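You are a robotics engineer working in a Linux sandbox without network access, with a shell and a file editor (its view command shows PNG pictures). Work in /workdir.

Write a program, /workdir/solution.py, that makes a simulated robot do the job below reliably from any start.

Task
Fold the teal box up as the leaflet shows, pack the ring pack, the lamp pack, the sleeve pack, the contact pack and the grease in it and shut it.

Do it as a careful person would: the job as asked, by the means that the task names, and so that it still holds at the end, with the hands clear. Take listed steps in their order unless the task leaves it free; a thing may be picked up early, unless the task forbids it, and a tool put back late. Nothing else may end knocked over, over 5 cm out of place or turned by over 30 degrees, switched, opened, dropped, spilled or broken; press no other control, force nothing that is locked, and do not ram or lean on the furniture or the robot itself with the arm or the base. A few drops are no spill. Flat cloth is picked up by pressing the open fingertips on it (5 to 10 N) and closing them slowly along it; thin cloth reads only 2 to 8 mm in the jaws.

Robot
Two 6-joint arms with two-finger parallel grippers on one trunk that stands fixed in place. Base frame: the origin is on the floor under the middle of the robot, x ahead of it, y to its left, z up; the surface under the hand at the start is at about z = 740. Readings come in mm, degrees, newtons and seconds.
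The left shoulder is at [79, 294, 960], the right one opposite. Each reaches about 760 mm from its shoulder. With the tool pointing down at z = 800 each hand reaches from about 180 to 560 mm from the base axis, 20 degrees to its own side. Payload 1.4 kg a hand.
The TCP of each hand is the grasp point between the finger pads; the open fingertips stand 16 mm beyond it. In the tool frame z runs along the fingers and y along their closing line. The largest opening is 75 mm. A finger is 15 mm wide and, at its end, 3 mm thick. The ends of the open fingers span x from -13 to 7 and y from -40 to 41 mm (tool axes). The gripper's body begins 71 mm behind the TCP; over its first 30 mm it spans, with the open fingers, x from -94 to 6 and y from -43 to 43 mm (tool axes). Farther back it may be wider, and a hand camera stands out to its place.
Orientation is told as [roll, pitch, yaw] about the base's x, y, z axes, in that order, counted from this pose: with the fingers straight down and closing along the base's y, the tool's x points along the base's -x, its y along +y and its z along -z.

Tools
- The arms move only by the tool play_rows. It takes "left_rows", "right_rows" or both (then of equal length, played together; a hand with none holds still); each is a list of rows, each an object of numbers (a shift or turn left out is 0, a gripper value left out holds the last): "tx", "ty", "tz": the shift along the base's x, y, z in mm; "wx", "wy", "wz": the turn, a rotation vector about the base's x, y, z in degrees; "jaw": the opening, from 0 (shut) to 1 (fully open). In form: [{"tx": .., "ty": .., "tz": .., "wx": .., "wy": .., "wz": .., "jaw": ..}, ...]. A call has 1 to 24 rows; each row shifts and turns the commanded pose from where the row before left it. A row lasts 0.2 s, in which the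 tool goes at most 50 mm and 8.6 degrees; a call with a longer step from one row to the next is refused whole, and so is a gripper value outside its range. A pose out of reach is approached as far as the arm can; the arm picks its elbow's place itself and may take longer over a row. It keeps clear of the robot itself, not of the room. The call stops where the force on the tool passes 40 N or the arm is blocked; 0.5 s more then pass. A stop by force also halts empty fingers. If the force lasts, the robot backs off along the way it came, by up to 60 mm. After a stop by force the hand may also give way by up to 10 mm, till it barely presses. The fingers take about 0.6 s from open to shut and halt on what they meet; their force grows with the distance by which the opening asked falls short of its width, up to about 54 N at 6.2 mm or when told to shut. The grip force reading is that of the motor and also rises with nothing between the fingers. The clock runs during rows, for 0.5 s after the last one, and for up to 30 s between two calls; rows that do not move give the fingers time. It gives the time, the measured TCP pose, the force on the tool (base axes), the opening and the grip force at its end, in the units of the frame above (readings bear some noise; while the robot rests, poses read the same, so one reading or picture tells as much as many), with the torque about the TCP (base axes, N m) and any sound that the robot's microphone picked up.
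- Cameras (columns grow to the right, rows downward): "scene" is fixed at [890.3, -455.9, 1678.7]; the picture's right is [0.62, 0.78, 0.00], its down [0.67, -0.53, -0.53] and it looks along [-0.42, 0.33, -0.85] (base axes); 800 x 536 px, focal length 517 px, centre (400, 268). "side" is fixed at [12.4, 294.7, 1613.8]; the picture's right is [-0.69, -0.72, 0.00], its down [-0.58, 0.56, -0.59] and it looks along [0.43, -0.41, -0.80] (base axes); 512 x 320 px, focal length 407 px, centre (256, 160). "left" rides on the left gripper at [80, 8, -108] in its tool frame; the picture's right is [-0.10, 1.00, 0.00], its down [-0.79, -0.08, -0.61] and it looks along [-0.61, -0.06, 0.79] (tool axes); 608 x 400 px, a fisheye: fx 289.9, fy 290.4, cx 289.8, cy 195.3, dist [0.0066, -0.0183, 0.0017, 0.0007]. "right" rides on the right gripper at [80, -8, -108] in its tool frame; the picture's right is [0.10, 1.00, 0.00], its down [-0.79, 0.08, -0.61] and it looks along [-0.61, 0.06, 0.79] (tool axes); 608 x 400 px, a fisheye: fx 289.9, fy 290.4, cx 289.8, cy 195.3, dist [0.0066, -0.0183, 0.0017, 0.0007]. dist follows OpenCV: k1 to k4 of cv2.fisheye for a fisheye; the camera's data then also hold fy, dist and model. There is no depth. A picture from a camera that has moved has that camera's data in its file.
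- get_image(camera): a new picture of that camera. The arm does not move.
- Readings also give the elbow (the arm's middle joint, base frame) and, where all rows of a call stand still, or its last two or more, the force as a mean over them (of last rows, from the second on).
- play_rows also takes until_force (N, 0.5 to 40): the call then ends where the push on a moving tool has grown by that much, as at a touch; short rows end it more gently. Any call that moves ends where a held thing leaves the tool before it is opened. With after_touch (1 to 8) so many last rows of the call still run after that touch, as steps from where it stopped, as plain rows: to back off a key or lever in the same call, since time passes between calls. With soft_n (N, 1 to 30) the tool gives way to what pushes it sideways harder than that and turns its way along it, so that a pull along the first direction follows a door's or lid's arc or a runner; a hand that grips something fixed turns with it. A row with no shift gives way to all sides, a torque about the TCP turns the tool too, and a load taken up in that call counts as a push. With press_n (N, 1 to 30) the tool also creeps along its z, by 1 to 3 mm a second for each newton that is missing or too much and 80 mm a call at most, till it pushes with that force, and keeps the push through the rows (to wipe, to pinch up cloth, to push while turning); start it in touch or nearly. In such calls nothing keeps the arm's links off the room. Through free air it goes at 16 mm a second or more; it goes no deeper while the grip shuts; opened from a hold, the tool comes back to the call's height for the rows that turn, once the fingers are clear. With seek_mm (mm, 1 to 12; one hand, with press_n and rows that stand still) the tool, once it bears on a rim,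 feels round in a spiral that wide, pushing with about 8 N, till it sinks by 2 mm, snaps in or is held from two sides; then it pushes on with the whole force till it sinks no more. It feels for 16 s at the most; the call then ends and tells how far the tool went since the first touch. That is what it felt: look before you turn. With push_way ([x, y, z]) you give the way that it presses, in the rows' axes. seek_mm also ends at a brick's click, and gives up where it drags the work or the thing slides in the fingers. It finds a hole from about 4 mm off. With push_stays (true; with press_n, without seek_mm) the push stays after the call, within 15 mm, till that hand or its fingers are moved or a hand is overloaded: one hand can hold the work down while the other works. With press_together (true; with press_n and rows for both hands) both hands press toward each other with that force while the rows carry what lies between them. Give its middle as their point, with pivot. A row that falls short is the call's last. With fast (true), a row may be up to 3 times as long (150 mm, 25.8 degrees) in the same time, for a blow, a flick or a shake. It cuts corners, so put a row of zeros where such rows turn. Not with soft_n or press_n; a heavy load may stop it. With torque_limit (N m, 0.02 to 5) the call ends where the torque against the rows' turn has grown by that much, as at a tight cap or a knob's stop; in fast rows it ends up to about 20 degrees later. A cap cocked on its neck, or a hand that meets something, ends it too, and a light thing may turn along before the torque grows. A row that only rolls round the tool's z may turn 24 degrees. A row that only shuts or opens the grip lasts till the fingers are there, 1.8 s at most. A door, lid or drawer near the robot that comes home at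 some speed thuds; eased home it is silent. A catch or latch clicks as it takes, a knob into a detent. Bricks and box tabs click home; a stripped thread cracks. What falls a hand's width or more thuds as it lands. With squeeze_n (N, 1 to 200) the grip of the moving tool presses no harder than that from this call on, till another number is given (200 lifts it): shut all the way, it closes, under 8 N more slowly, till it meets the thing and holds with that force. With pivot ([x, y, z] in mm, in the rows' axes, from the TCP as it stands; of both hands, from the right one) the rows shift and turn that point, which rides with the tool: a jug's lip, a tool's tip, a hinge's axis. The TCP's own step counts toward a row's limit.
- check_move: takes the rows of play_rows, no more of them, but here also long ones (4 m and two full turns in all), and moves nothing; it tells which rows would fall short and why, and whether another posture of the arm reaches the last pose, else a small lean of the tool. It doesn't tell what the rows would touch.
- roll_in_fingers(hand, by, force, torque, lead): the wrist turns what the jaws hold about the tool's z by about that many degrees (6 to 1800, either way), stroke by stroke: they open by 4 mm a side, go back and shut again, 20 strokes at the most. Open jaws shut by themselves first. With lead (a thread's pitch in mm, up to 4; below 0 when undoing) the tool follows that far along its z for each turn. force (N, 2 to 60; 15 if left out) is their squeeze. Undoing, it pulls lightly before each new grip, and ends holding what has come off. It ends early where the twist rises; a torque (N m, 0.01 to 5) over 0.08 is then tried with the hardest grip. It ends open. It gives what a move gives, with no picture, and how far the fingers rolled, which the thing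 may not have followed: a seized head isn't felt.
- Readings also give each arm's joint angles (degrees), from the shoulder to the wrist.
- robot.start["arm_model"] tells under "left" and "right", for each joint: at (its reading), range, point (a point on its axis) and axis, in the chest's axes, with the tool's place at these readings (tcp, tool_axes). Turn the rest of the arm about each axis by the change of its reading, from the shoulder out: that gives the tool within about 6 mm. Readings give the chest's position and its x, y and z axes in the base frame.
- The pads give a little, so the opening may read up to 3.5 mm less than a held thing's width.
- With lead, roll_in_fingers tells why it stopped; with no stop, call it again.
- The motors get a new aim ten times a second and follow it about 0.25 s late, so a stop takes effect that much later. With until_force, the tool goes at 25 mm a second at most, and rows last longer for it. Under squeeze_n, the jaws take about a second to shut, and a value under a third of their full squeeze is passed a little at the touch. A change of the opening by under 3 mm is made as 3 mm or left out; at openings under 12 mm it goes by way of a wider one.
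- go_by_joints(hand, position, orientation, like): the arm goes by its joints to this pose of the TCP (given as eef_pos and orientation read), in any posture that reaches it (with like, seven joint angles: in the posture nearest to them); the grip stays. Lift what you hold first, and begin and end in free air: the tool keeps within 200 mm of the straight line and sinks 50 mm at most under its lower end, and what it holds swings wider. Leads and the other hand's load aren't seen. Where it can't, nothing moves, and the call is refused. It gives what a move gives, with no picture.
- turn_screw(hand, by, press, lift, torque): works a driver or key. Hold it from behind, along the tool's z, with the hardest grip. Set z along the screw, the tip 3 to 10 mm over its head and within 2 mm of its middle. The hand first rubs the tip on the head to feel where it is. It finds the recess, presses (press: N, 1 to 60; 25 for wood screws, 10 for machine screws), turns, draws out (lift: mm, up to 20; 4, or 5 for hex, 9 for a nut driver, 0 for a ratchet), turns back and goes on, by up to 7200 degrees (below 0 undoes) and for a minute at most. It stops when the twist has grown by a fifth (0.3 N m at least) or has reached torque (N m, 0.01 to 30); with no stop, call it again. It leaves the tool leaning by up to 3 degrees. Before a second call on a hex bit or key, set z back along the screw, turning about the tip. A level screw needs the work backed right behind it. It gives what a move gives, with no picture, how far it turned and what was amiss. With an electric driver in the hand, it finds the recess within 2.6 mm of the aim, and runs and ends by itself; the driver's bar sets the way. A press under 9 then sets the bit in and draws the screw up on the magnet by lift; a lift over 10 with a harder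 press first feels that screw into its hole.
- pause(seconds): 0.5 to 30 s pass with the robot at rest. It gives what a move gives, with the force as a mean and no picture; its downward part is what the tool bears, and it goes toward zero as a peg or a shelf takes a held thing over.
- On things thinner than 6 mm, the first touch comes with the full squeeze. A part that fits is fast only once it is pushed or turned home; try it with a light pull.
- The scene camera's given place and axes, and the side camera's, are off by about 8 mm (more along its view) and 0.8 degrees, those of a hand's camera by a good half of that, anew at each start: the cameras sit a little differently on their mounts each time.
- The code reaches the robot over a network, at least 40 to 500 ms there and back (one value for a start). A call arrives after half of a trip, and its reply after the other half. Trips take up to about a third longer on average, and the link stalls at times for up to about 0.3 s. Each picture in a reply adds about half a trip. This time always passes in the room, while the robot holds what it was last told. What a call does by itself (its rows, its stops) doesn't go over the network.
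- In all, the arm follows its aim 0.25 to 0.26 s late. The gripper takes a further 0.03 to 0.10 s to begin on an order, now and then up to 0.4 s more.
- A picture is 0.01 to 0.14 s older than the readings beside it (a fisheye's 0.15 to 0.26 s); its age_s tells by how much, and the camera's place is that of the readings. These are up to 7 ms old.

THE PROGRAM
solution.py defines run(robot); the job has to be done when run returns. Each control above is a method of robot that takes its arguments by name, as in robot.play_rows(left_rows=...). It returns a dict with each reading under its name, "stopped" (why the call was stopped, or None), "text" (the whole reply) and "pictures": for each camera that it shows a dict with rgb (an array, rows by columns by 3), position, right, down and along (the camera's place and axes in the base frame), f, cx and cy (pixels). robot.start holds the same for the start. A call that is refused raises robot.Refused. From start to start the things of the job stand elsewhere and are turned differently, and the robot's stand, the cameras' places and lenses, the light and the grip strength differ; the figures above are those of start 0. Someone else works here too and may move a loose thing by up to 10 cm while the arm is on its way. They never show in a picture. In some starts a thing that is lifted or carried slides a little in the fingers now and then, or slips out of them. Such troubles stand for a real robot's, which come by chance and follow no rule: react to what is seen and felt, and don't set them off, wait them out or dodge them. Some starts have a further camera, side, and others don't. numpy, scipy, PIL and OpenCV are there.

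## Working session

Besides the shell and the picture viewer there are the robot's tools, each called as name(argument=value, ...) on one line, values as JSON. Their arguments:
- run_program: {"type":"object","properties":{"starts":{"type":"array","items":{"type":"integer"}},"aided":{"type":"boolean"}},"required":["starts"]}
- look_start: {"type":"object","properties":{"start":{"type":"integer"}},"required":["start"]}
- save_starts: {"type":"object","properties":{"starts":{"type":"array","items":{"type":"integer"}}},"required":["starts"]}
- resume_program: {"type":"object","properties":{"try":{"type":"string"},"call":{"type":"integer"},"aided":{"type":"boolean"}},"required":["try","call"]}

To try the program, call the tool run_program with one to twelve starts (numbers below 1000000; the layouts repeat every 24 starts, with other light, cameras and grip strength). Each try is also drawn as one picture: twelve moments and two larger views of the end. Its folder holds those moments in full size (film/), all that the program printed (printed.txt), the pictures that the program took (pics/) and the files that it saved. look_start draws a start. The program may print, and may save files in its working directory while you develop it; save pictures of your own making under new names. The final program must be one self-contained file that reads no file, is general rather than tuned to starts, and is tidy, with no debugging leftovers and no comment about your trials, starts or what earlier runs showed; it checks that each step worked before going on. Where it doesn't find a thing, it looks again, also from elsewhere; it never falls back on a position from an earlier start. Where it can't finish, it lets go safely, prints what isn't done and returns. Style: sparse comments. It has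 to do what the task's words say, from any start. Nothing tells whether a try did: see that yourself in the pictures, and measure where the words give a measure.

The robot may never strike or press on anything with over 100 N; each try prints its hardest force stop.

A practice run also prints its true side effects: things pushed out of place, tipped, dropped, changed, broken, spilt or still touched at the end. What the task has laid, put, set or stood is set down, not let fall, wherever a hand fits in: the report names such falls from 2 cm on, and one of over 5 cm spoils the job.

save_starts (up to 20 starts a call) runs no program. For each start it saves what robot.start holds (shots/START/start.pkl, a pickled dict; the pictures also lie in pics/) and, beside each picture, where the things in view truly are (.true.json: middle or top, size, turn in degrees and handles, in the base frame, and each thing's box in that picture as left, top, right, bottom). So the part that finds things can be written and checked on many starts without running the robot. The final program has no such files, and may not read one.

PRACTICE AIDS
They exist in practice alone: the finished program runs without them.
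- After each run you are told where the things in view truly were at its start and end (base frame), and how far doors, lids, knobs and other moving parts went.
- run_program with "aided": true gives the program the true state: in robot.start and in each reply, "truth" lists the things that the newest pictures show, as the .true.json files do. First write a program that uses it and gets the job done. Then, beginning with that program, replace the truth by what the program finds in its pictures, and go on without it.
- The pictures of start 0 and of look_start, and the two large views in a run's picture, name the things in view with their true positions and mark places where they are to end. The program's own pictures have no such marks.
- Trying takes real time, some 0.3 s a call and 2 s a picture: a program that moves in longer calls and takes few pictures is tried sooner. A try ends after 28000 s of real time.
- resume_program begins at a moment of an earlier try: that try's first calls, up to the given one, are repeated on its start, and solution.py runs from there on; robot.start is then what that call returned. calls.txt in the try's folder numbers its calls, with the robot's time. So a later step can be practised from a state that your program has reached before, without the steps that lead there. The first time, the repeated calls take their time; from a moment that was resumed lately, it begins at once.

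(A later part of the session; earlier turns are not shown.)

View /workdir/view/packed.png

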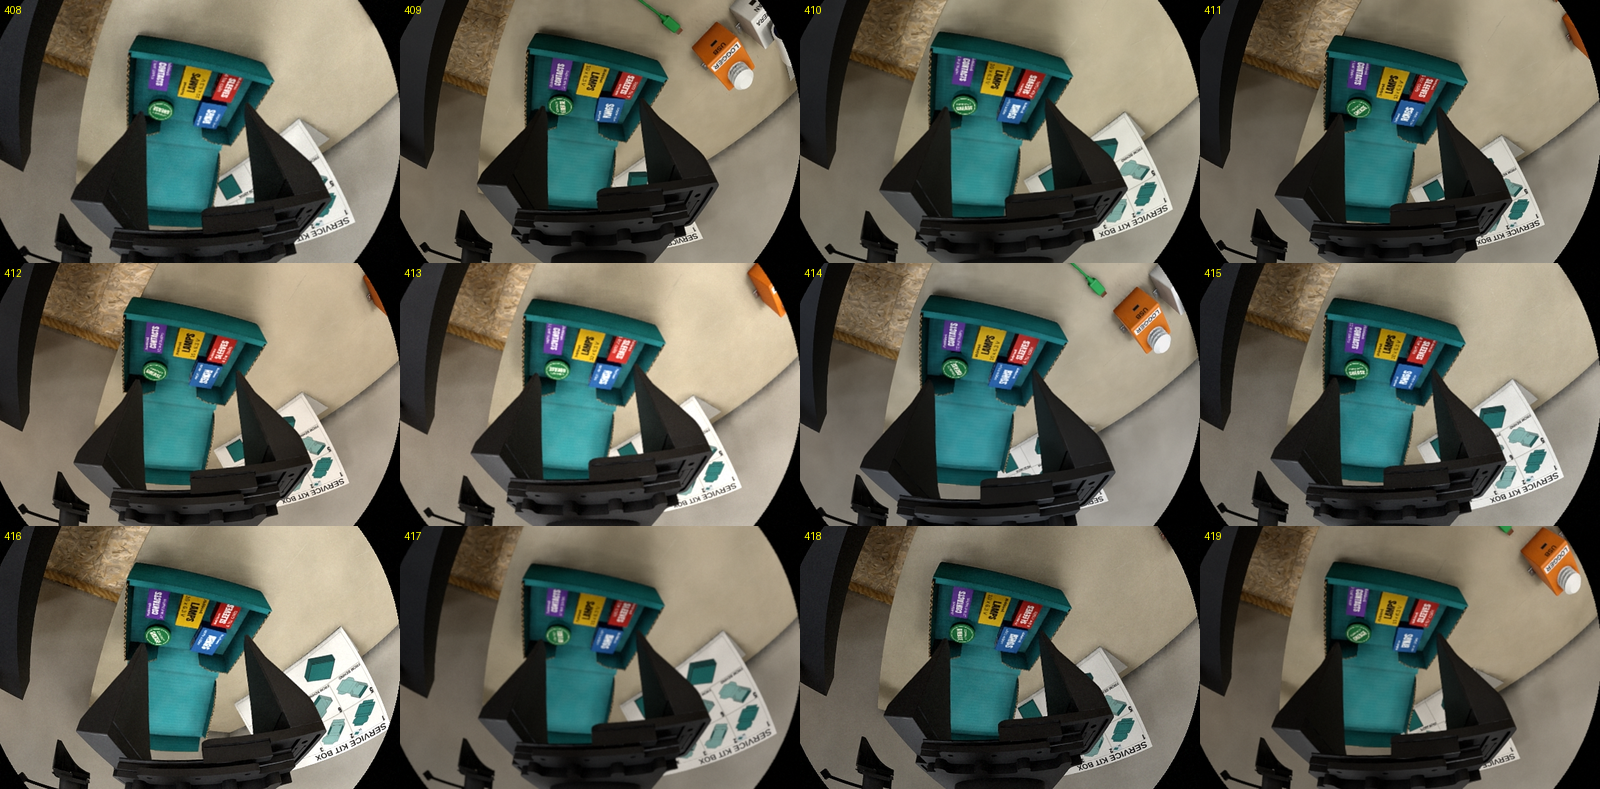

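View /workdir/view/ends.png

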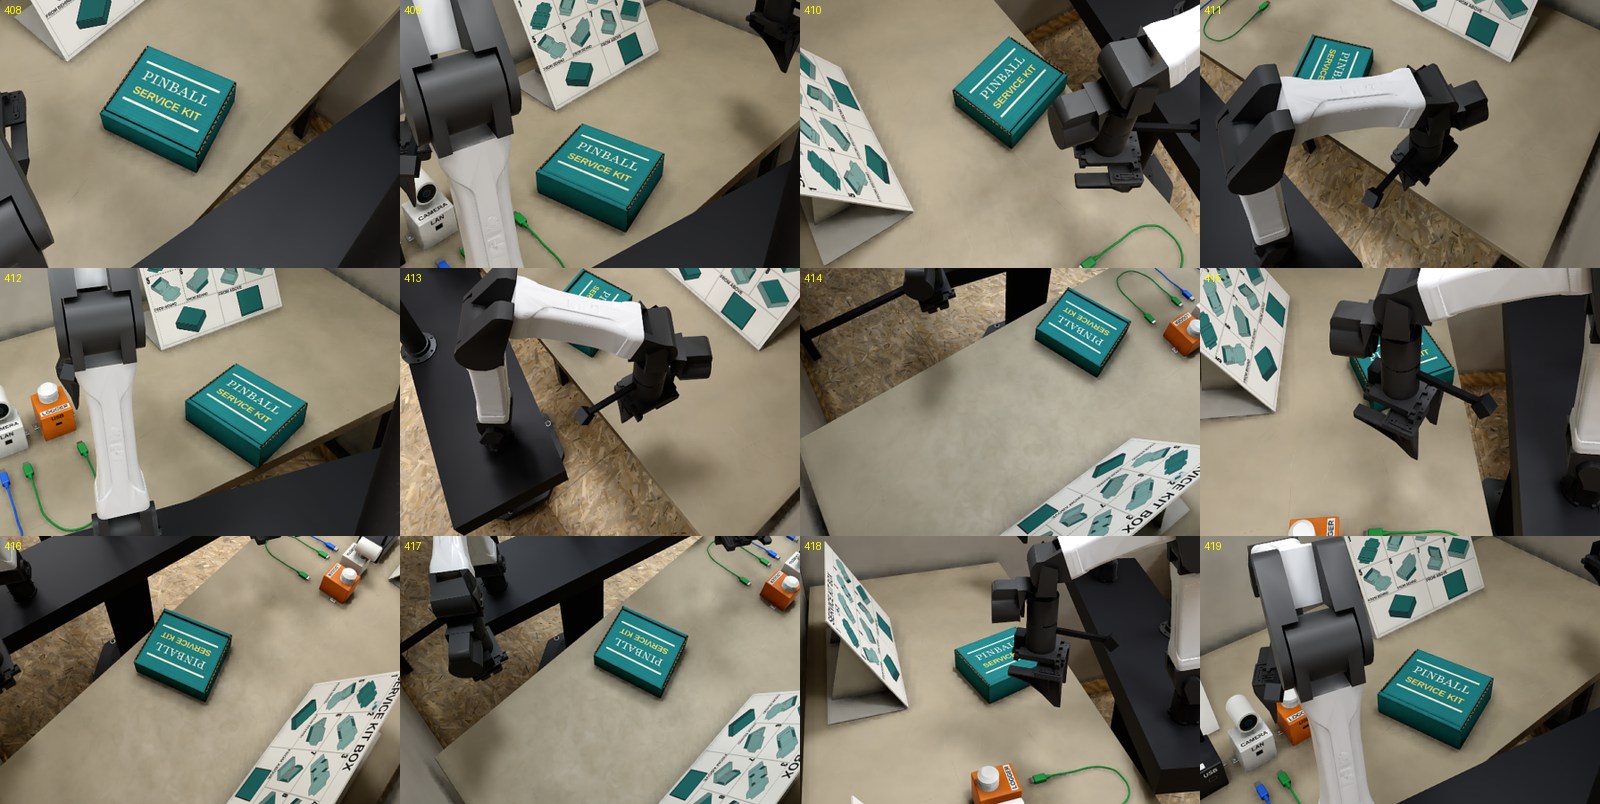

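View /workdir/view/shut.png

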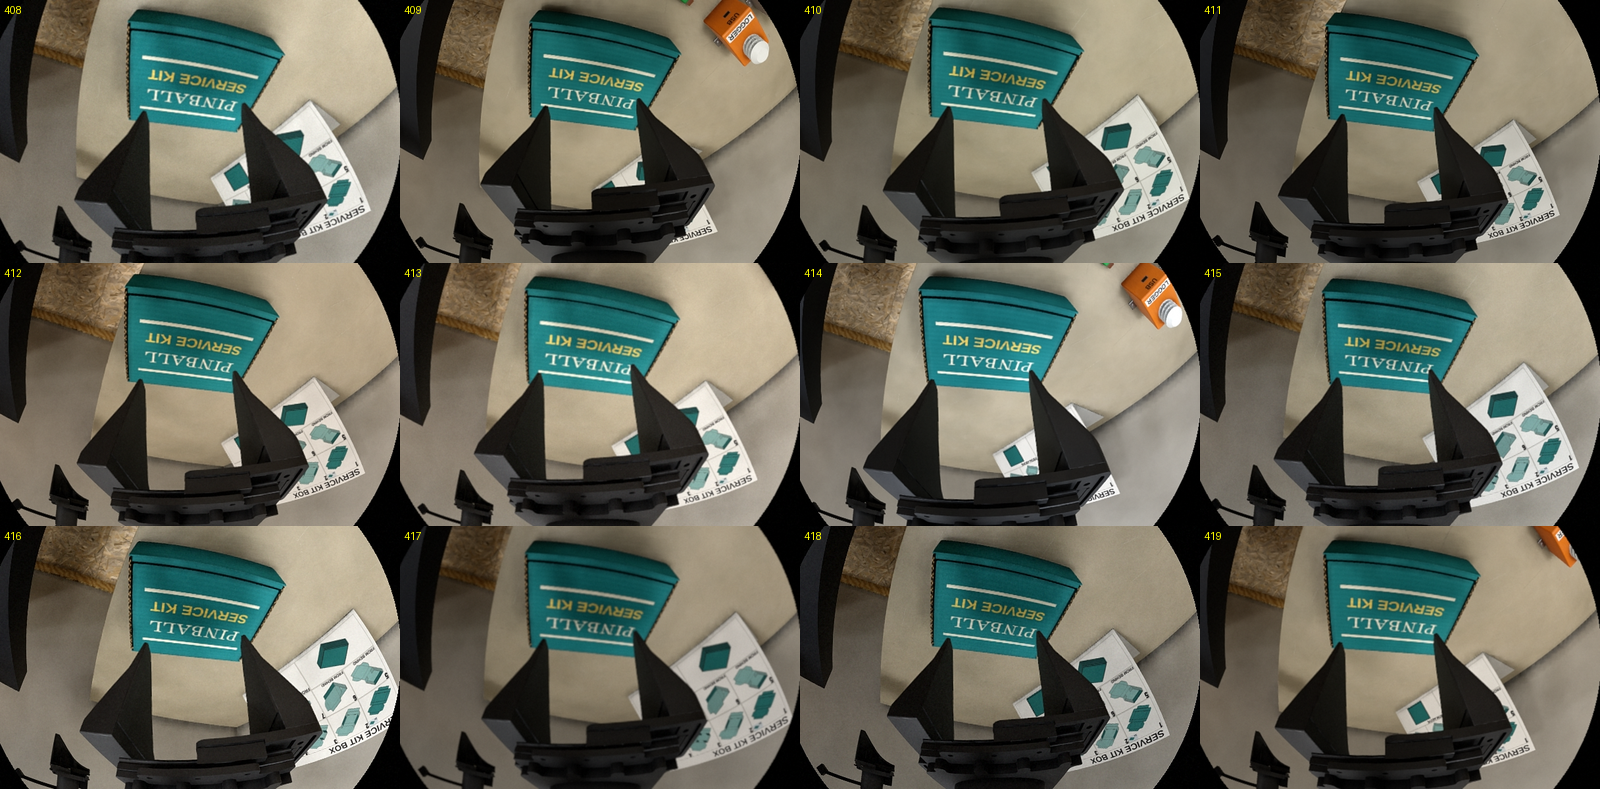

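run_program(starts=[420,421,422,423,424,425,426,427,428,429,430,431])

```text
start 420: the program ran to its end; ended at 732 s after 408 calls; force stops 0; side effects: none; picture: runs/086_start420/film.png
truly, at the start (base frame, mm): teal box middle [509.0, -169.0, 741.0], turned -177.0 degrees; ring pack middle [564.0, 109.0, 750.0], turned -139.0 degrees; teal box inside top [509.0, -171.0, 743.0], turned -177.0 degrees; lamp pack middle [689.0, 244.0, 751.0], turned 37.0 degrees; sleeve pack middle [465.0, 229.0, 750.0], turned 2.0 degrees; contact pack middle [306.0, 65.0, 749.0], turned 174.0 degrees; grease middle [407.0, 95.0, 750.0], turned -74.0 degrees; green patch plug middle [405.0, 369.0, 745.0], turned -78.0 degrees; teal box right front ear middle [376.0, -62.0, 741.0], turned to -0.0 degrees (shut 90.0, open 0.0); teal box inner wall middle [502.0, 3.0, 741.0], turned to -0.0 degrees (shut 90.0, open 0.0); teal box right side middle [381.0, -174.0, 741.0], turned to 0.0 degrees (shut 90.0, open 0.0); green patch lead middle [287.0, 403.0, 743.0]; teal box wall top middle [503.0, -26.0, 741.0], turned to -0.0 degrees (shut 90.0, open 0.0); teal box front wall middle [504.0, -56.0, 741.0], turned to -0.0 degrees (shut 90.0, open 0.0); teal box right back ear middle [386.0, -287.0, 741.0], turned to 0.0 degrees (shut 90.0, open 0.0); green patch plug middle [382.0, 480.0, 745.0], turned -78.0 degrees
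truly, at the end (base frame, mm): teal box middle [415.0, -33.0, 741.0], turned -149.0 degrees; ring pack middle [481.0, -40.0, 753.0], turned 131.0 degrees; teal box inside top [416.0, -35.0, 743.0], turned -149.0 degrees; lamp pack middle [401.0, -14.0, 754.0], turned -57.0 degrees; sleeve pack middle [449.0, 23.0, 753.0], turned -58.0 degrees; grease middle [398.0, -91.0, 754.0], turned 87.0 degrees; green patch plug middle [405.0, 369.0, 745.0], turned -78.0 degrees; green patch lead middle [287.0, 403.0, 743.0]; teal box wall top middle [371.0, 38.0, 795.0], turned to 83.4 degrees (shut 90.0, open 0.0); teal box left front ear middle [433.0, 76.0, 768.0], turned to 89.6 degrees (shut 90.0, open 0.0); blue patch plug middle [374.0, 526.0, 746.0], turned -78.0 degrees; teal box front wall middle [370.0, 41.0, 768.0], turned to 89.5 degrees (shut 90.0, open 0.0); teal box inner wall middle [373.0, 35.0, 769.0], turned to 95.8 degrees (shut 90.0, open 0.0); teal box lid flap middle [376.0, 31.0, 771.0], turned to 87.2 degrees (shut 90.0, open 0.0); teal box right back ear middle [396.0, -141.0, 768.0], turned to 92.4 degrees (shut 90.0, open 0.0); blue patch lead middle [255.0, 559.0, 743.0]
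truly, parts that move: teal box right front ear turns from 90 (shut) to 0 (open) degrees: -0 at the start, -27.9 to 139.7 on the way, 89.6 at the end; teal box inner wall turns from 90 (shut) to 0 (open) degrees: -0 at the start, -0 to 110.2 on the way, 95.8 at the end; teal box right side turns from 90 (shut) to 0 (open) degrees: 0 at the start, -0.1 to 148 on the way, 89.7 at the end; teal box wall top turns from 90 (shut) to 0 (open) degrees: -0 at the start, -0.1 to 96.9 on the way, 83.4 at the end; teal box front wall turns from 90 (shut) to 0 (open) degrees: -0 at the start, -0.6 to 90.6 on the way, 89.5 at the end; teal box right back ear turns from 90 (shut) to 0 (open) degrees: 0 at the start, -27.8 to 172 on the way, 92.4 at the end; teal box right lid wing turns from 90 (shut) to 0 (open) degrees: 0 at the start, 0 to 172 on the way, 97.6 at the end; teal box back wall turns from 90 (shut) to 0 (open) degrees: -0 at the start, -3.9 to 90.3 on the way, 90.2 at the end

start 421: the program ran to its end; ended at 718 s after 384 calls; force stops 0; side effects: none; picture: runs/086_start421/film.png
truly, at the start (base frame, mm): teal box middle [486.0, -186.0, 741.0], turned 170.0 degrees; ring pack middle [543.0, 123.0, 750.0], turned -108.0 degrees; teal box inside top [486.0, -188.0, 743.0], turned 170.0 degrees; lamp pack middle [618.0, 331.0, 751.0], turned -155.0 degrees; sleeve pack middle [419.0, 131.0, 750.0], turned -66.0 degrees; contact pack middle [547.0, 244.0, 749.0], turned -49.0 degrees; grease middle [426.0, 280.0, 750.0], turned -129.0 degrees; teal box right front ear middle [379.0, -54.0, 741.0], turned to -0.0 degrees (shut 90.0, open 0.0); teal box right side middle [360.0, -165.0, 741.0], turned to 0.0 degrees (shut 90.0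, open 0.0); blue patch lead middle [255.0, 559.0, 743.0]; green patch lead middle [287.0, 403.0, 743.0]; teal box right back ear middle [341.0, -276.0, 741.0], turned to 0.0 degrees (shut 90.0, open 0.0); blue patch plug middle [374.0, 526.0, 746.0], turned -78.0 degrees; teal box front wall middle [505.0, -75.0, 741.0], turned to -0.0 degrees (shut 90.0, open 0.0); green patch plug middle [382.0, 480.0, 745.0], turned -78.0 degrees; teal box wall top middle [510.0, -45.0, 741.0], turned to -0.0 degrees (shut 90.0, open 0.0)
truly, at the end (base frame, mm): teal box middle [413.0, -29.0, 741.0], turned -148.0 degrees; ring pack middle [474.0, -38.0, 753.0], turned -65.0 degrees; lamp pack middle [396.0, -4.0, 754.0], turned 123.0 degrees; sleeve pack middle [440.0, 31.0, 753.0], turned -57.0 degrees; contact pack middle [346.0, -30.0, 752.0], turned -57.0 degrees; grease middle [396.0, -88.0, 754.0], turned -107.0 degrees; green patch plug middle [405.0, 369.0, 745.0], turned -78.0 degrees; green patch lead middle [287.0, 403.0, 743.0]; green patch plug middle [382.0, 480.0, 745.0], turned -78.0 degrees; teal box left front ear middle [430.0, 80.0, 768.0], turned to 89.6 degrees (shut 90.0, open 0.0); teal box wall top middle [368.0, 42.0, 795.0], turned to 81.2 degrees (shut 90.0, open 0.0); blue patch plug middle [374.0, 526.0, 746.0], turned -78.0 degrees; teal box front wall middle [367.0, 45.0, 768.0], turned to 89.5 degrees (shut 90.0, open 0.0); teal box inner wall middle [370.0, 39.0, 769.0], turned to 98.0 degrees (shut 90.0, open 0.0); teal box lid flap middle [373.0, 35.0, 769.0], turned to 86.7 degrees (shut 90.0, open 0.0); blue patch lead middle [255.0, 559.0, 743.0]
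truly, parts that move: teal box right front ear turns from 90 (shut) to 0 (open) degrees: -0 at the start, -28.7 to 139.3 on the way, 89.6 at the end; teal box right side turns from 90 (shut) to 0 (open) degrees: 0 at the start, -0.1 to 148.5 on the way, 89.6 at the end; teal box right back ear turns from 90 (shut) to 0 (open) degrees: 0 at the start, -28.1 to 172 on the way, 94.2 at the end; teal box front wall turns from 90 (shut) to 0 (open) degrees: -0 at the start, -0.4 to 90.5 on the way, 89.5 at the end; teal box wall top turns from 90 (shut) to 0 (open) degrees: -0 at the start, -0.2 to 96.6 on the way, 81.2 at the end; teal box right lid wing turns from 90 (shut) to 0 (open) degrees: 0 at the start, 0 to 172 on the way, 99.1 at the end; teal box back wall turns from 90 (shut) to 0 (open) degrees: -0 at the start, -2.6 to 89.6 on the way, 89.6 at the end; teal box lid turns from 90 (shut) to 0 (open) degrees: 0 at the start, -5.1 to 93.1 on the way, 93.1 at the end

start 422: the program ran to its end; ended at 784 s after 419 calls; force stops 0; side effects: none; picture: runs/086_start422/film.png
truly, at the start (base frame, mm): teal box middle [517.0, -199.0, 741.0], turned 176.0 degrees; ring pack middle [683.0, 53.0, 750.0], turned 177.0 degrees; teal box inside top [517.0, -200.0, 743.0], turned 176.0 degrees; lamp pack middle [401.0, -9.0, 753.0], turned 179.0 degrees; sleeve pack middle [557.0, 163.0, 750.0], turned 120.0 degrees; contact pack middle [461.0, 76.0, 749.0], turned 48.0 degrees; grease middle [344.0, 97.0, 750.0], turned 171.0 degrees; blue patch lead middle [290.0, 453.0, 743.0]; teal box right front ear middle [397.0, -77.0, 741.0], turned to 0.0 degrees (shut 90.0, open 0.0); teal box right side middle [389.0, -190.0, 741.0],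 turned to 0.0 degrees (shut 90.0, open 0.0); blue patch plug middle [387.0, 531.0, 746.0], turned -78.0 degrees; blue patch plug middle [410.0, 420.0, 746.0], turned -78.0 degrees; purple patch plug middle [376.0, 576.0, 746.0], turned -78.0 degrees; green patch lead middle [323.0, 297.0, 743.0]; green patch plug middle [417.0, 374.0, 745.0], turned -78.0 degrees; teal box right back ear middle [382.0, -302.0, 741.0], turned to 0.0 degrees (shut 90.0, open 0.0)
truly, at the end (base frame, mm): teal box middle [411.0, -36.0, 741.0], turned -148.0 degrees; ring pack middle [473.0, -38.0, 753.0], turned 123.0 degrees; teal box inside top [412.0, -37.0, 743.0], turned -148.0 degrees; lamp pack middle [397.0, -6.0, 754.0], turned 122.0 degrees; grease middle [394.0, -94.0, 754.0], turned -31.0 degrees; green patch lead middle [323.0, 297.0, 743.0]; green patch plug middle [440.0, 263.0, 745.0], turned -78.0 degrees; green patch plug middle [417.0, 374.0, 745.0], turned -78.0 degrees; blue patch plug middle [410.0, 420.0, 746.0], turned -78.0 degrees; blue patch lead middle [290.0, 453.0, 743.0]; teal box left front ear middle [429.0, 73.0, 768.0], turned to 89.6 degrees (shut 90.0, open 0.0); teal box wall top middle [367.0, 35.0, 795.0], turned to 84.2 degrees (shut 90.0, open 0.0); blue patch plug middle [387.0, 531.0, 746.0], turned -78.0 degrees; teal box front wall middle [365.0, 38.0, 768.0], turned to 89.5 degrees (shut 90.0, open 0.0); teal box inner wall middle [369.0, 32.0, 769.0], turned to 95.0 degrees (shut 90.0, open 0.0); teal box lid flap middle [372.0, 28.0, 770.0], turned to 86.9 degrees (shut 90.0, open 0.0)
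truly, parts that move: teal box right front ear turns from 90 (shut) to 0 (open) degrees: 0 at the start, -28.1 to 140.2 on the way, 89.6 at the end; teal box right side turns from 90 (shut) to 0 (open) degrees: 0 at the start, -0.2 to 148.4 on the way, 89.6 at the end; teal box right back ear turns from 90 (shut) to 0 (open) degrees: 0 at the start, -27.8 to 172 on the way, 94.1 at the end; teal box right lid wing turns from 90 (shut) to 0 (open) degrees: 0 at the start, 0 to 172 on the way, 97.6 at the end; teal box back wall turns from 90 (shut) to 0 (open) degrees: -0 at the start, -4.6 to 90.1 on the way, 90.1 at the end; teal box lid turns from 90 (shut) to 0 (open) degrees: 0 at the start, -3.6 to 92.9 on the way, 92.9 at the end; teal box inner wall turns from 90 (shut) to 0 (open) degrees: 0 at the start, 0 to 109.5 on the way, 95 at the end; teal box front wall turns from 90 (shut) to 0 (open) degrees: -0 at the start, -0.9 to 90.5 on the way, 89.5 at the end

start 423: the program ran to its end; ended at 754 s after 414 calls; force stops 0; side effects: none; picture: runs/086_start423/film.png
truly, at the start (base frame, mm): teal box middle [499.0, -259.0, 741.0], turned -180.0 degrees; ring pack middle [597.0, -6.0, 750.0], turned 24.0 degrees; teal box inside top [499.0, -261.0, 743.0], turned -180.0 degrees; lamp pack middle [647.0, 90.0, 751.0], turned 167.0 degrees; sleeve pack middle [483.0, 88.0, 750.0], turned 42.0 degrees; contact pack middle [269.0, 0.0, 749.0], turned 45.0 degrees; grease middle [314.0, 134.0, 750.0], turned 101.0 degrees; teal box right front ear middle [370.0, -147.0, 741.0], turned to -0.0 degrees (shut 90.0, open 0.0); teal box right side middle [371.0, -260.0, 741.0], turned to 0.0 degrees (shut 90.0, open 0.0); green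 patch lead middle [287.0, 261.0, 743.0]; teal box front wall middle [498.0, -146.0, 741.0], turned to -0.0 degrees (shut 90.0, open 0.0); green patch plug middle [405.0, 227.0, 745.0], turned -78.0 degrees; teal box wall top middle [498.0, -116.0, 741.0], turned to -0.0 degrees (shut 90.0, open 0.0); teal box right back ear middle [372.0, -373.0, 741.0], turned to 0.0 degrees (shut 90.0, open 0.0); teal box inner wall middle [498.0, -86.0, 741.0], turned to -0.0 degrees (shut 90.0, open 0.0); green patch plug middle [382.0, 339.0, 745.0], turned -78.0 degrees
truly, at the end (base frame, mm): teal box middle [403.0, -34.0, 741.0], turned -152.0 degrees; ring pack middle [467.0, -47.0, 753.0], turned -65.0 degrees; lamp pack middle [391.0, -12.0, 754.0], turned 117.0 degrees; sleeve pack middle [437.0, 21.0, 753.0], turned -60.0 degrees; contact pack middle [339.0, -34.0, 752.0], turned -61.0 degrees; grease middle [381.0, -87.0, 754.0], turned 159.0 degrees; green patch plug middle [382.0, 339.0, 745.0], turned -78.0 degrees; green patch lead middle [287.0, 261.0, 743.0]; blue patch plug middle [374.0, 384.0, 746.0], turned -78.0 degrees; green patch plug middle [405.0, 227.0, 745.0], turned -78.0 degrees; blue patch lead middle [255.0, 418.0, 743.0]; teal box wall top middle [363.0, 39.0, 795.0], turned to 81.5 degrees (shut 90.0, open 0.0); teal box left front ear middle [427.0, 74.0, 768.0], turned to 89.6 degrees (shut 90.0, open 0.0); teal box front wall middle [362.0, 42.0, 768.0], turned to 89.5 degrees (shut 90.0, open 0.0); teal box inner wall middle [365.0, 36.0, 769.0], turned to 97.7 degrees (shut 90.0, open 0.0); teal box lid flap middle [367.0, 32.0, 772.0], turned to 87.5 degrees (shut 90.0, open 0.0)
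truly, parts that move: teal box right front ear turns from 90 (shut) to 0 (open) degrees: -0 at the start, -21.6 to 139.3 on the way, 89.6 at the end; teal box right side turns from 90 (shut) to 0 (open) degrees: 0 at the start, 0 to 145.8 on the way, 89.7 at the end; teal box front wall turns from 90 (shut) to 0 (open) degrees: -0 at the start, -0 to 90.5 on the way, 89.5 at the end; teal box wall top turns from 90 (shut) to 0 (open) degrees: -0 at the start, -0.2 to 97.3 on the way, 81.5 at the end; teal box right back ear turns from 90 (shut) to 0 (open) degrees: 0 at the start, -20.6 to 172 on the way, 92.4 at the end; teal box inner wall turns from 90 (shut) to 0 (open) degrees: -0 at the start, -0 to 110 on the way, 97.7 at the end; teal box right lid wing turns from 90 (shut) to 0 (open) degrees: 0 at the start, 0 to 172 on the way, 97.5 at the end; teal box back wall turns from 90 (shut) to 0 (open) degrees: -0 at the start, -6.6 to 90.6 on the way, 90.6 at the end

start 424: the program ran to its end; ended at 713 s after 395 calls; force stops 0; side effects: none; picture: runs/086_start424/film.png
truly, at the start (base frame, mm): teal box middle [479.0, -214.0, 741.0], turned 169.0 degrees; ring pack middle [473.0, 182.0, 750.0], turned -50.0 degrees; teal box inside top [479.0, -215.0, 743.0], turned 169.0 degrees; lamp pack middle [343.0, 200.0, 751.0], turned -26.0 degrees; sleeve pack middle [560.0, 153.0, 750.0], turned 24.0 degrees; contact pack middle [283.0, -18.0, 749.0], turned 116.0 degrees; grease middle [332.0, 84.0, 750.0], turned 159.0 degrees; teal box right front ear middle [375.0, -79.0, 741.0], turned to -0.0 degrees (shut 90.0, open 0.0); teal box right side middle [353.0, -189.0, 741.0], turned to 0.0 degrees (shut 90.0, open 0.0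); green patch plug middle [369.0, 333.0, 745.0], turned -78.0 degrees; teal box front wall middle [501.0, -102.0, 741.0], turned to -0.0 degrees (shut 90.0, open 0.0); teal box right back ear middle [332.0, -299.0, 741.0], turned to 0.0 degrees (shut 90.0, open 0.0); teal box wall top middle [507.0, -73.0, 741.0], turned to -0.0 degrees (shut 90.0, open 0.0); teal box inner wall middle [512.0, -44.0, 741.0], turned to -0.0 degrees (shut 90.0, open 0.0); green patch lead middle [252.0, 367.0, 743.0]; teal box back wall middle [457.0, -325.0, 741.0], turned to -0.0 degrees (shut 90.0, open 0.0)
truly, at the end (base frame, mm): teal box middle [409.0, -26.0, 741.0], turned -152.0 degrees; ring pack middle [471.0, -37.0, 753.0], turned -63.0 degrees; teal box inside top [410.0, -28.0, 743.0], turned -152.0 degrees; lamp pack middle [394.0, 2.0, 754.0], turned -62.0 degrees; sleeve pack middle [443.0, 32.0, 753.0], turned -62.0 degrees; contact pack middle [344.0, -24.0, 752.0], turned 118.0 degrees; grease middle [391.0, -80.0, 754.0], turned -59.0 degrees; green patch plug middle [369.0, 333.0, 745.0], turned -78.0 degrees; green patch lead middle [252.0, 367.0, 743.0]; green patch plug middle [346.0, 445.0, 745.0], turned -78.0 degrees; teal box wall top middle [370.0, 47.0, 795.0], turned to 84.5 degrees (shut 90.0, open 0.0); teal box left front ear middle [434.0, 81.0, 768.0], turned to 89.6 degrees (shut 90.0, open 0.0); teal box front wall middle [369.0, 50.0, 768.0], turned to 89.5 degrees (shut 90.0, open 0.0); teal box inner wall middle [372.0, 44.0, 769.0], turned to 94.7 degrees (shut 90.0, open 0.0); teal box lid flap middle [374.0, 40.0, 770.0], turned to 87.0 degrees (shut 90.0, open 0.0); teal box right front ear middle [306.0, 13.0, 768.0], turned to 89.6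 degrees (shut 90.0, open 0.0)
truly, parts that move: teal box right front ear turns from 90 (shut) to 0 (open) degrees: -0 at the start, -26.9 to 140.9 on the way, 89.6 at the end; teal box right side turns from 90 (shut) to 0 (open) degrees: 0 at the start, 0 to 147.6 on the way, 89.6 at the end; teal box front wall turns from 90 (shut) to 0 (open) degrees: -0 at the start, -0.2 to 90.5 on the way, 89.5 at the end; teal box right back ear turns from 90 (shut) to 0 (open) degrees: 0 at the start, -26 to 172 on the way, 89.6 at the end; teal box wall top turns from 90 (shut) to 0 (open) degrees: -0 at the start, -0.1 to 97.3 on the way, 84.5 at the end; teal box inner wall turns from 90 (shut) to 0 (open) degrees: -0 at the start, -0 to 109.3 on the way, 94.7 at the end; teal box back wall turns from 90 (shut) to 0 (open) degrees: -0 at the start, -2.7 to 90.6 on the way, 89.8 at the end; teal box right lid wing turns from 90 (shut) to 0 (open) degrees: 0 at the start, 0 to 172 on the way, 97.9 at the end

start 425: the program ran to its end; ended at 991 s after 473 calls; force stops 0; side effects: none; picture: runs/086_start425/film.png
truly, at the start (base frame, mm): teal box middle [562.0, -289.0, 741.0], turned 170.0 degrees; ring pack middle [604.0, 41.0, 750.0], turned 50.0 degrees; teal box inside top [561.0, -291.0, 743.0], turned 170.0 degrees; lamp pack middle [318.0, -111.0, 751.0], turned -146.0 degrees; sleeve pack middle [528.0, 67.0, 750.0], turned -143.0 degrees; contact pack middle [410.0, -40.0, 749.0], turned -86.0 degrees; grease middle [426.0, 112.0, 750.0], turned 102.0 degrees; teal box right side middle [435.0, -267.0, 741.0], turned to 0.0 degrees (shut 90.0, open 0.0); teal box right front ear middle [454.0, -157.0, 741.0], turned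 to -0.0 degrees (shut 90.0, open 0.0); blue patch lead middle [255.0, 418.0, 743.0]; blue patch plug middle [351.0, 496.0, 746.0], turned -78.0 degrees; blue patch plug middle [374.0, 384.0, 746.0], turned -78.0 degrees; teal box right back ear middle [417.0, -378.0, 741.0], turned to 0.0 degrees (shut 90.0, open 0.0); purple patch plug middle [341.0, 541.0, 746.0], turned -78.0 degrees; green patch plug middle [382.0, 339.0, 745.0], turned -78.0 degrees; green patch lead middle [287.0, 261.0, 743.0]
truly, at the end (base frame, mm): teal box middle [396.0, -37.0, 741.0], turned -148.0 degrees; ring pack middle [458.0, -41.0, 753.0], turned -58.0 degrees; teal box inside top [397.0, -38.0, 743.0], turned -148.0 degrees; lamp pack middle [387.0, -8.0, 754.0], turned -60.0 degrees; sleeve pack middle [431.0, 21.0, 753.0], turned 124.0 degrees; contact pack middle [344.0, -31.0, 752.0], turned -61.0 degrees; green patch plug middle [382.0, 339.0, 745.0], turned -78.0 degrees; green patch lead middle [287.0, 261.0, 743.0]; blue patch plug middle [374.0, 384.0, 746.0], turned -78.0 degrees; green patch plug middle [405.0, 227.0, 745.0], turned -78.0 degrees; blue patch lead middle [255.0, 418.0, 743.0]; blue patch plug middle [351.0, 496.0, 746.0], turned -78.0 degrees; teal box left front ear middle [412.0, 72.0, 768.0], turned to 89.6 degrees (shut 90.0, open 0.0); teal box wall top middle [351.0, 34.0, 795.0], turned to 82.2 degrees (shut 90.0, open 0.0); teal box front wall middle [350.0, 37.0, 768.0], turned to 89.5 degrees (shut 90.0, open 0.0); teal box inner wall middle [353.0, 31.0, 769.0], turned to 96.9 degrees (shut 90.0, open 0.0)
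truly, parts that move: teal box right side turns from 90 (shut) to 0 (open) degrees: 0 at the start, 0 to 148.4 on the way, 89.7 at the end; teal box right front ear turns from 90 (shut) to 0 (open) degrees: -0 at the start, -28.5 to 139.9 on the way, 89.6 at the end; teal box right back ear turns from 90 (shut) to 0 (open) degrees: 0 at the start, -28.1 to 172 on the way, 94 at the end; teal box right lid wing turns from 90 (shut) to 0 (open) degrees: 0 at the start, 0 to 172 on the way, 98.5 at the end; teal box back wall turns from 90 (shut) to 0 (open) degrees: -0 at the start, -8.2 to 90.6 on the way, 90 at the end; teal box lid turns from 90 (shut) to 0 (open) degrees: 0 at the start, -1.1 to 92.5 on the way, 92.5 at the end; teal box lid flap turns from 90 (shut) to 0 (open) degrees: 0 at the start, 0 to 133.5 on the way, 87.3 at the end; teal box left back ear turns from 90 (shut) to 0 (open) degrees: 0 at the start, -2.8 to 172 on the way, 94.4 at the end

start 426: the program ran to its end; ended at 724 s after 396 calls; force stops 0; side effects: none; picture: runs/086_start426/film.png
truly, at the start (base frame, mm): teal box middle [506.0, -183.0, 741.0], turned -157.0 degrees; ring pack middle [388.0, 179.0, 750.0], turned -68.0 degrees; teal box inside top [506.0, -185.0, 743.0], turned -157.0 degrees; lamp pack middle [520.0, 99.0, 751.0], turned -173.0 degrees; sleeve pack middle [394.0, 67.0, 750.0], turned 46.0 degrees; contact pack middle [625.0, 222.0, 749.0], turned 28.0 degrees; grease middle [278.0, 76.0, 750.0], turned 1.0 degrees; green patch plug middle [405.0, 298.0, 745.0], turned -78.0 degrees; green patch lead middle [287.0, 332.0, 743.0]; teal box right front ear middle [344.0, -129.0, 741.0], turned to -0.0 degrees (shut 90.0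, open 0.0); green patch plug middle [382.0, 410.0, 745.0], turned -78.0 degrees; teal box right side middle [387.0, -233.0, 741.0], turned to 0.0 degrees (shut 90.0, open 0.0); teal box wall top middle [450.0, -51.0, 741.0], turned to -0.0 degrees (shut 90.0, open 0.0); teal box front wall middle [462.0, -79.0, 741.0], turned to -0.0 degrees (shut 90.0, open 0.0); teal box inner wall middle [439.0, -24.0, 741.0], turned to -0.0 degrees (shut 90.0, open 0.0); blue patch plug middle [374.0, 455.0, 746.0], turned -78.0 degrees
truly, at the end (base frame, mm): teal box middle [409.0, -29.0, 741.0], turned -151.0 degrees; ring pack middle [468.0, -37.0, 753.0], turned -61.0 degrees; teal box inside top [410.0, -31.0, 743.0], turned -151.0 degrees; lamp pack middle [393.0, -6.0, 754.0], turned 119.0 degrees; sleeve pack middle [441.0, 30.0, 753.0], turned -60.0 degrees; contact pack middle [344.0, -27.0, 752.0], turned -61.0 degrees; grease middle [389.0, -83.0, 754.0], turned 45.0 degrees; green patch lead middle [287.0, 332.0, 743.0]; green patch plug middle [405.0, 298.0, 745.0], turned -78.0 degrees; green patch plug middle [382.0, 410.0, 745.0], turned -78.0 degrees; blue patch plug middle [374.0, 455.0, 746.0], turned -78.0 degrees; blue patch lead middle [255.0, 489.0, 743.0]; teal box wall top middle [368.0, 44.0, 795.0], turned to 81.0 degrees (shut 90.0, open 0.0); teal box left front ear middle [431.0, 79.0, 768.0], turned to 89.6 degrees (shut 90.0, open 0.0); teal box front wall middle [367.0, 47.0, 768.0], turned to 89.5 degrees (shut 90.0, open 0.0); teal box inner wall middle [370.0, 41.0, 770.0], turned to 98.2 degrees (shut 90.0, open 0.0)
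truly, parts that move: teal box right front ear turns from 90 (shut) to 0 (open) degrees: -0 at the start, -22 to 141.9 on the way, 89.6 at the end; teal box right side turns from 90 (shut) to 0 (open) degrees: 0 at the start, 0 to 145.9 on the way, 89.6 at the end; teal box wall top turns from 90 (shut) to 0 (open) degrees: -0 at the start, -0.2 to 97.3 on the way, 81 at the end; teal box front wall turns from 90 (shut) to 0 (open) degrees: -0 at the start, -0.2 to 90.5 on the way, 89.5 at the end; teal box inner wall turns from 90 (shut) to 0 (open) degrees: -0 at the start, -0 to 109.5 on the way, 98.2 at the end; teal box right back ear turns from 90 (shut) to 0 (open) degrees: 0 at the start, -20.8 to 172 on the way, 93.8 at the end; teal box right lid wing turns from 90 (shut) to 0 (open) degrees: 0 at the start, 0 to 172 on the way, 99.3 at the end; teal box back wall turns from 90 (shut) to 0 (open) degrees: -0 at the start, -2.7 to 90.6 on the way, 89.4 at the end

start 427: the program ran to its end; ended at 1057 s after 630 calls; force stops 0; side effects: none; picture: runs/086_start427/film.png
truly, at the start (base frame, mm): teal box middle [499.0, -243.0, 741.0], turned -171.0 degrees; ring pack middle [547.0, 10.0, 750.0], turned -5.0 degrees; teal box inside top [499.0, -245.0, 743.0], turned -171.0 degrees; lamp pack middle [668.0, 81.0, 751.0], turned -96.0 degrees; sleeve pack middle [580.0, 156.0, 750.0], turned -138.0 degrees; contact pack middle [395.0, -5.0, 749.0], turned -141.0 degrees; grease middle [442.0, 129.0, 750.0], turned -89.0 degrees; teal box right front ear middle [355.0, -153.0, 741.0], turned to -0.0 degrees (shut 90.0, open 0.0); green patch plug middle [405.0, 227.0, 745.0], turned -78.0 degrees; green patch lead middle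 [287.0, 261.0, 743.0]; teal box right side middle [373.0, -264.0, 741.0], turned to 0.0 degrees (shut 90.0, open 0.0); teal box wall top middle [476.0, -102.0, 741.0], turned to -0.0 degrees (shut 90.0, open 0.0); teal box inner wall middle [472.0, -73.0, 741.0], turned to -0.0 degrees (shut 90.0, open 0.0); teal box front wall middle [481.0, -132.0, 741.0], turned to -0.0 degrees (shut 90.0, open 0.0); green patch plug middle [382.0, 339.0, 745.0], turned -78.0 degrees; teal box right back ear middle [391.0, -375.0, 741.0], turned to 0.0 degrees (shut 90.0, open 0.0)
truly, at the end (base frame, mm): teal box middle [401.0, -24.0, 741.0], turned -152.0 degrees; ring pack middle [469.0, -30.0, 753.0], turned -62.0 degrees; teal box inside top [402.0, -25.0, 743.0], turned -152.0 degrees; lamp pack middle [392.0, -1.0, 754.0], turned 123.0 degrees; sleeve pack middle [430.0, 26.0, 753.0], turned 136.0 degrees; contact pack middle [343.0, -18.0, 752.0], turned 114.0 degrees; grease middle [333.0, -165.0, 750.0], turned -172.0 degrees; green patch plug middle [369.0, 338.0, 745.0], turned -80.0 degrees; green patch lead middle [281.0, 260.0, 743.0]; blue patch plug middle [374.0, 384.0, 746.0], turned -78.0 degrees; green patch plug middle [405.0, 227.0, 745.0], turned -78.0 degrees; teal box right lid wing middle [403.0, -230.0, 842.0], turned to 97.6 degrees (shut 90.0, open 0.0); blue patch lead middle [255.0, 418.0, 743.0]; teal box lid flap middle [519.0, -246.0, 897.0], turned to 64.7 degrees (shut 90.0, open 0.0); teal box wall top middle [362.0, 50.0, 795.0], turned to 84.7 degrees (shut 90.0, open 0.0); teal box left front ear middle [426.0, 84.0, 768.0], turned to 89.6 degrees (shut 90.0, open 0.0)
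truly, parts that move: teal box right front ear turns from 90 (shut) to 0 (open) degrees: -0 at the start, -27 to 136.9 on the way, 89.6 at the end; teal box right side turns from 90 (shut) to 0 (open) degrees: 0 at the start, 0 to 147.6 on the way, 89 at the end; teal box wall top turns from 90 (shut) to 0 (open) degrees: -0 at the start, -0.6 to 97.3 on the way, 84.7 at the end; teal box inner wall turns from 90 (shut) to 0 (open) degrees: -0 at the start, -0.3 to 109.9 on the way, 94.5 at the end; teal box front wall turns from 90 (shut) to 0 (open) degrees: -0 at the start, -0.2 to 90.5 on the way, 89.5 at the end; teal box right back ear turns from 90 (shut) to 0 (open) degrees: 0 at the start, -25.9 to 172 on the way, 93.1 at the end; teal box right lid wing turns from 90 (shut) to 0 (open) degrees: 0 at the start, 0 to 172 on the way, 97.6 at the end; teal box back wall turns from 90 (shut) to 0 (open) degrees: -0 at the start, -2.7 to 38.8 on the way, 36.6 at the end
packing the grease: the grease was not found
packing the grease: the grease was not found
packing the grease: the grease was not found
Not done: packing the grease (it failed every time), and all that comes after it.

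start 428: the program ran to its end; ended at 769 s after 428 calls; force stops 0; side effects: none; picture: runs/086_start428/film.png
truly, at the start (base frame, mm): teal box middle [555.0, -210.0, 741.0], turned 158.0 degrees; ring pack middle [700.0, 116.0, 750.0], turned 114.0 degrees; teal box inside top [554.0, -211.0, 743.0], turned 158.0 degrees; lamp pack middle [499.0, 70.0, 751.0], turned -112.0 degrees; sleeve pack middle [434.0, 150.0, 750.0], turned -106.0 degrees; contact pack middle [321.0, 166.0, 749.0], turned -148.0 degrees; grease middle [360.0, -12.0, 750.0], turned 25.0 degrees; teal box right side middle [436.0, -161.0, 741.0], turned to 0.0 degrees (shut 90.0, open 0.0); teal box right back ear middle [394.0, -266.0, 741.0], turned to 0.0 degrees (shut 90.0, open 0.0); teal box right front ear middle [479.0, -57.0, 741.0], turned to -0.0 degrees (shut 90.0, open 0.0); green patch lead middle [323.0, 297.0, 743.0]; green patch plug middle [440.0, 263.0, 745.0], turned -78.0 degrees; teal box right lid wing middle [361.0, -373.0, 741.0], turned to 0.0 degrees (shut 90.0, open 0.0); teal box back wall middle [512.0, -315.0, 741.0], turned to -0.0 degrees (shut 90.0, open 0.0); green patch plug middle [417.0, 374.0, 745.0], turned -78.0 degrees; teal box front wall middle [597.0, -105.0, 741.0], turned to -0.0 degrees (shut 90.0, open 0.0)
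truly, at the end (base frame, mm): teal box middle [414.0, -25.0, 741.0], turned -149.0 degrees; ring pack middle [478.0, -33.0, 753.0], turned 121.0 degrees; teal box inside top [415.0, -27.0, 743.0], turned -149.0 degrees; lamp pack middle [399.0, -1.0, 754.0], turned -59.0 degrees; sleeve pack middle [444.0, 33.0, 753.0], turned 121.0 degrees; contact pack middle [346.0, -22.0, 752.0], turned 123.0 degrees; grease middle [397.0, -85.0, 754.0], turned 113.0 degrees; green patch lead middle [323.0, 297.0, 743.0]; green patch plug middle [417.0, 374.0, 745.0], turned -78.0 degrees; green patch plug middle [440.0, 263.0, 745.0], turned -78.0 degrees; blue patch plug middle [410.0, 420.0, 746.0], turned -78.0 degrees; blue patch lead middle [290.0, 453.0, 743.0]; teal box left front ear middle [434.0, 84.0, 768.0], turned to 89.6 degrees (shut 90.0, open 0.0); teal box wall top middle [371.0, 47.0, 795.0], turned to 80.0 degrees (shut 90.0, open 0.0); teal box front wall middle [370.0, 49.0, 768.0], turned to 89.6 degrees (shut 90.0, open 0.0); teal box inner wall middle [373.0, 43.0, 770.0], turned to 99.1 degrees (shut 90.0, open 0.0)
truly, parts that move: teal box right side turns from 90 (shut) to 0 (open) degrees: 0 at the start, 0 to 145.8 on the way, 89.7 at the end; teal box right back ear turns from 90 (shut) to 0 (open) degrees: 0 at the start, -20.9 to 172 on the way, 93.6 at the end; teal box right front ear turns from 90 (shut) to 0 (open) degrees: -0 at the start, -22.1 to 139.4 on the way, 89.6 at the end; teal box right lid wing turns from 90 (shut) to 0 (open) degrees: 0 at the start, 0 to 172 on the way, 97.6 at the end; teal box back wall turns from 90 (shut) to 0 (open) degrees: -0 at the start, -3.1 to 90.6 on the way, 90.6 at the end; teal box front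 wall turns from 90 (shut) to 0 (open) degrees: -0 at the start, -0.3 to 90.5 on the way, 89.6 at the end; teal box lid turns from 90 (shut) to 0 (open) degrees: 0 at the start, -3.6 to 92.5 on the way, 92.5 at the end; teal box lid flap turns from 90 (shut) to 0 (open) degrees: 0 at the start, 0 to 134.2 on the way, 87.3 at the end

start 429: the program ran to its end; ended at 791 s after 433 calls; force stops 0; side effects: none; picture: runs/086_start429/film.png
truly, at the start (base frame, mm): teal box middle [517.0, -223.0, 741.0], turned 166.0 degrees; ring pack middle [328.0, -60.0, 750.0], turned -41.0 degrees; teal box inside top [516.0, -225.0, 743.0], turned 166.0 degrees; lamp pack middle [426.0, 131.0, 751.0], turned 132.0 degrees; sleeve pack middle [291.0, 95.0, 750.0], turned -56.0 degrees; contact pack middle [551.0, 87.0, 749.0], turned -39.0 degrees; grease middle [355.0, 29.0, 750.0], turned -178.0 degrees; teal box right side middle [393.0, -192.0, 741.0], turned to 0.0 degrees (shut 90.0, open 0.0); teal box right back ear middle [365.0, -301.0, 741.0], turned to 0.0 degrees (shut 90.0, open 0.0); green patch plug middle [405.0, 227.0, 745.0], turned -78.0 degrees; green patch lead middle [287.0, 261.0, 743.0]; teal box right front ear middle [421.0, -83.0, 741.0], turned to -0.0 degrees (shut 90.0, open 0.0); teal box back wall middle [489.0, -333.0, 741.0], turned to -0.0 degrees (shut 90.0, open 0.0); teal box right lid wing middle [347.0, -412.0, 741.0], turned to 0.0 degrees (shut 90.0, open 0.0); green patch plug middle [382.0, 339.0, 745.0], turned -78.0 degrees; teal box front wall middle [545.0, -114.0, 741.0], turned to -0.0 degrees (shut 90.0, open 0.0)
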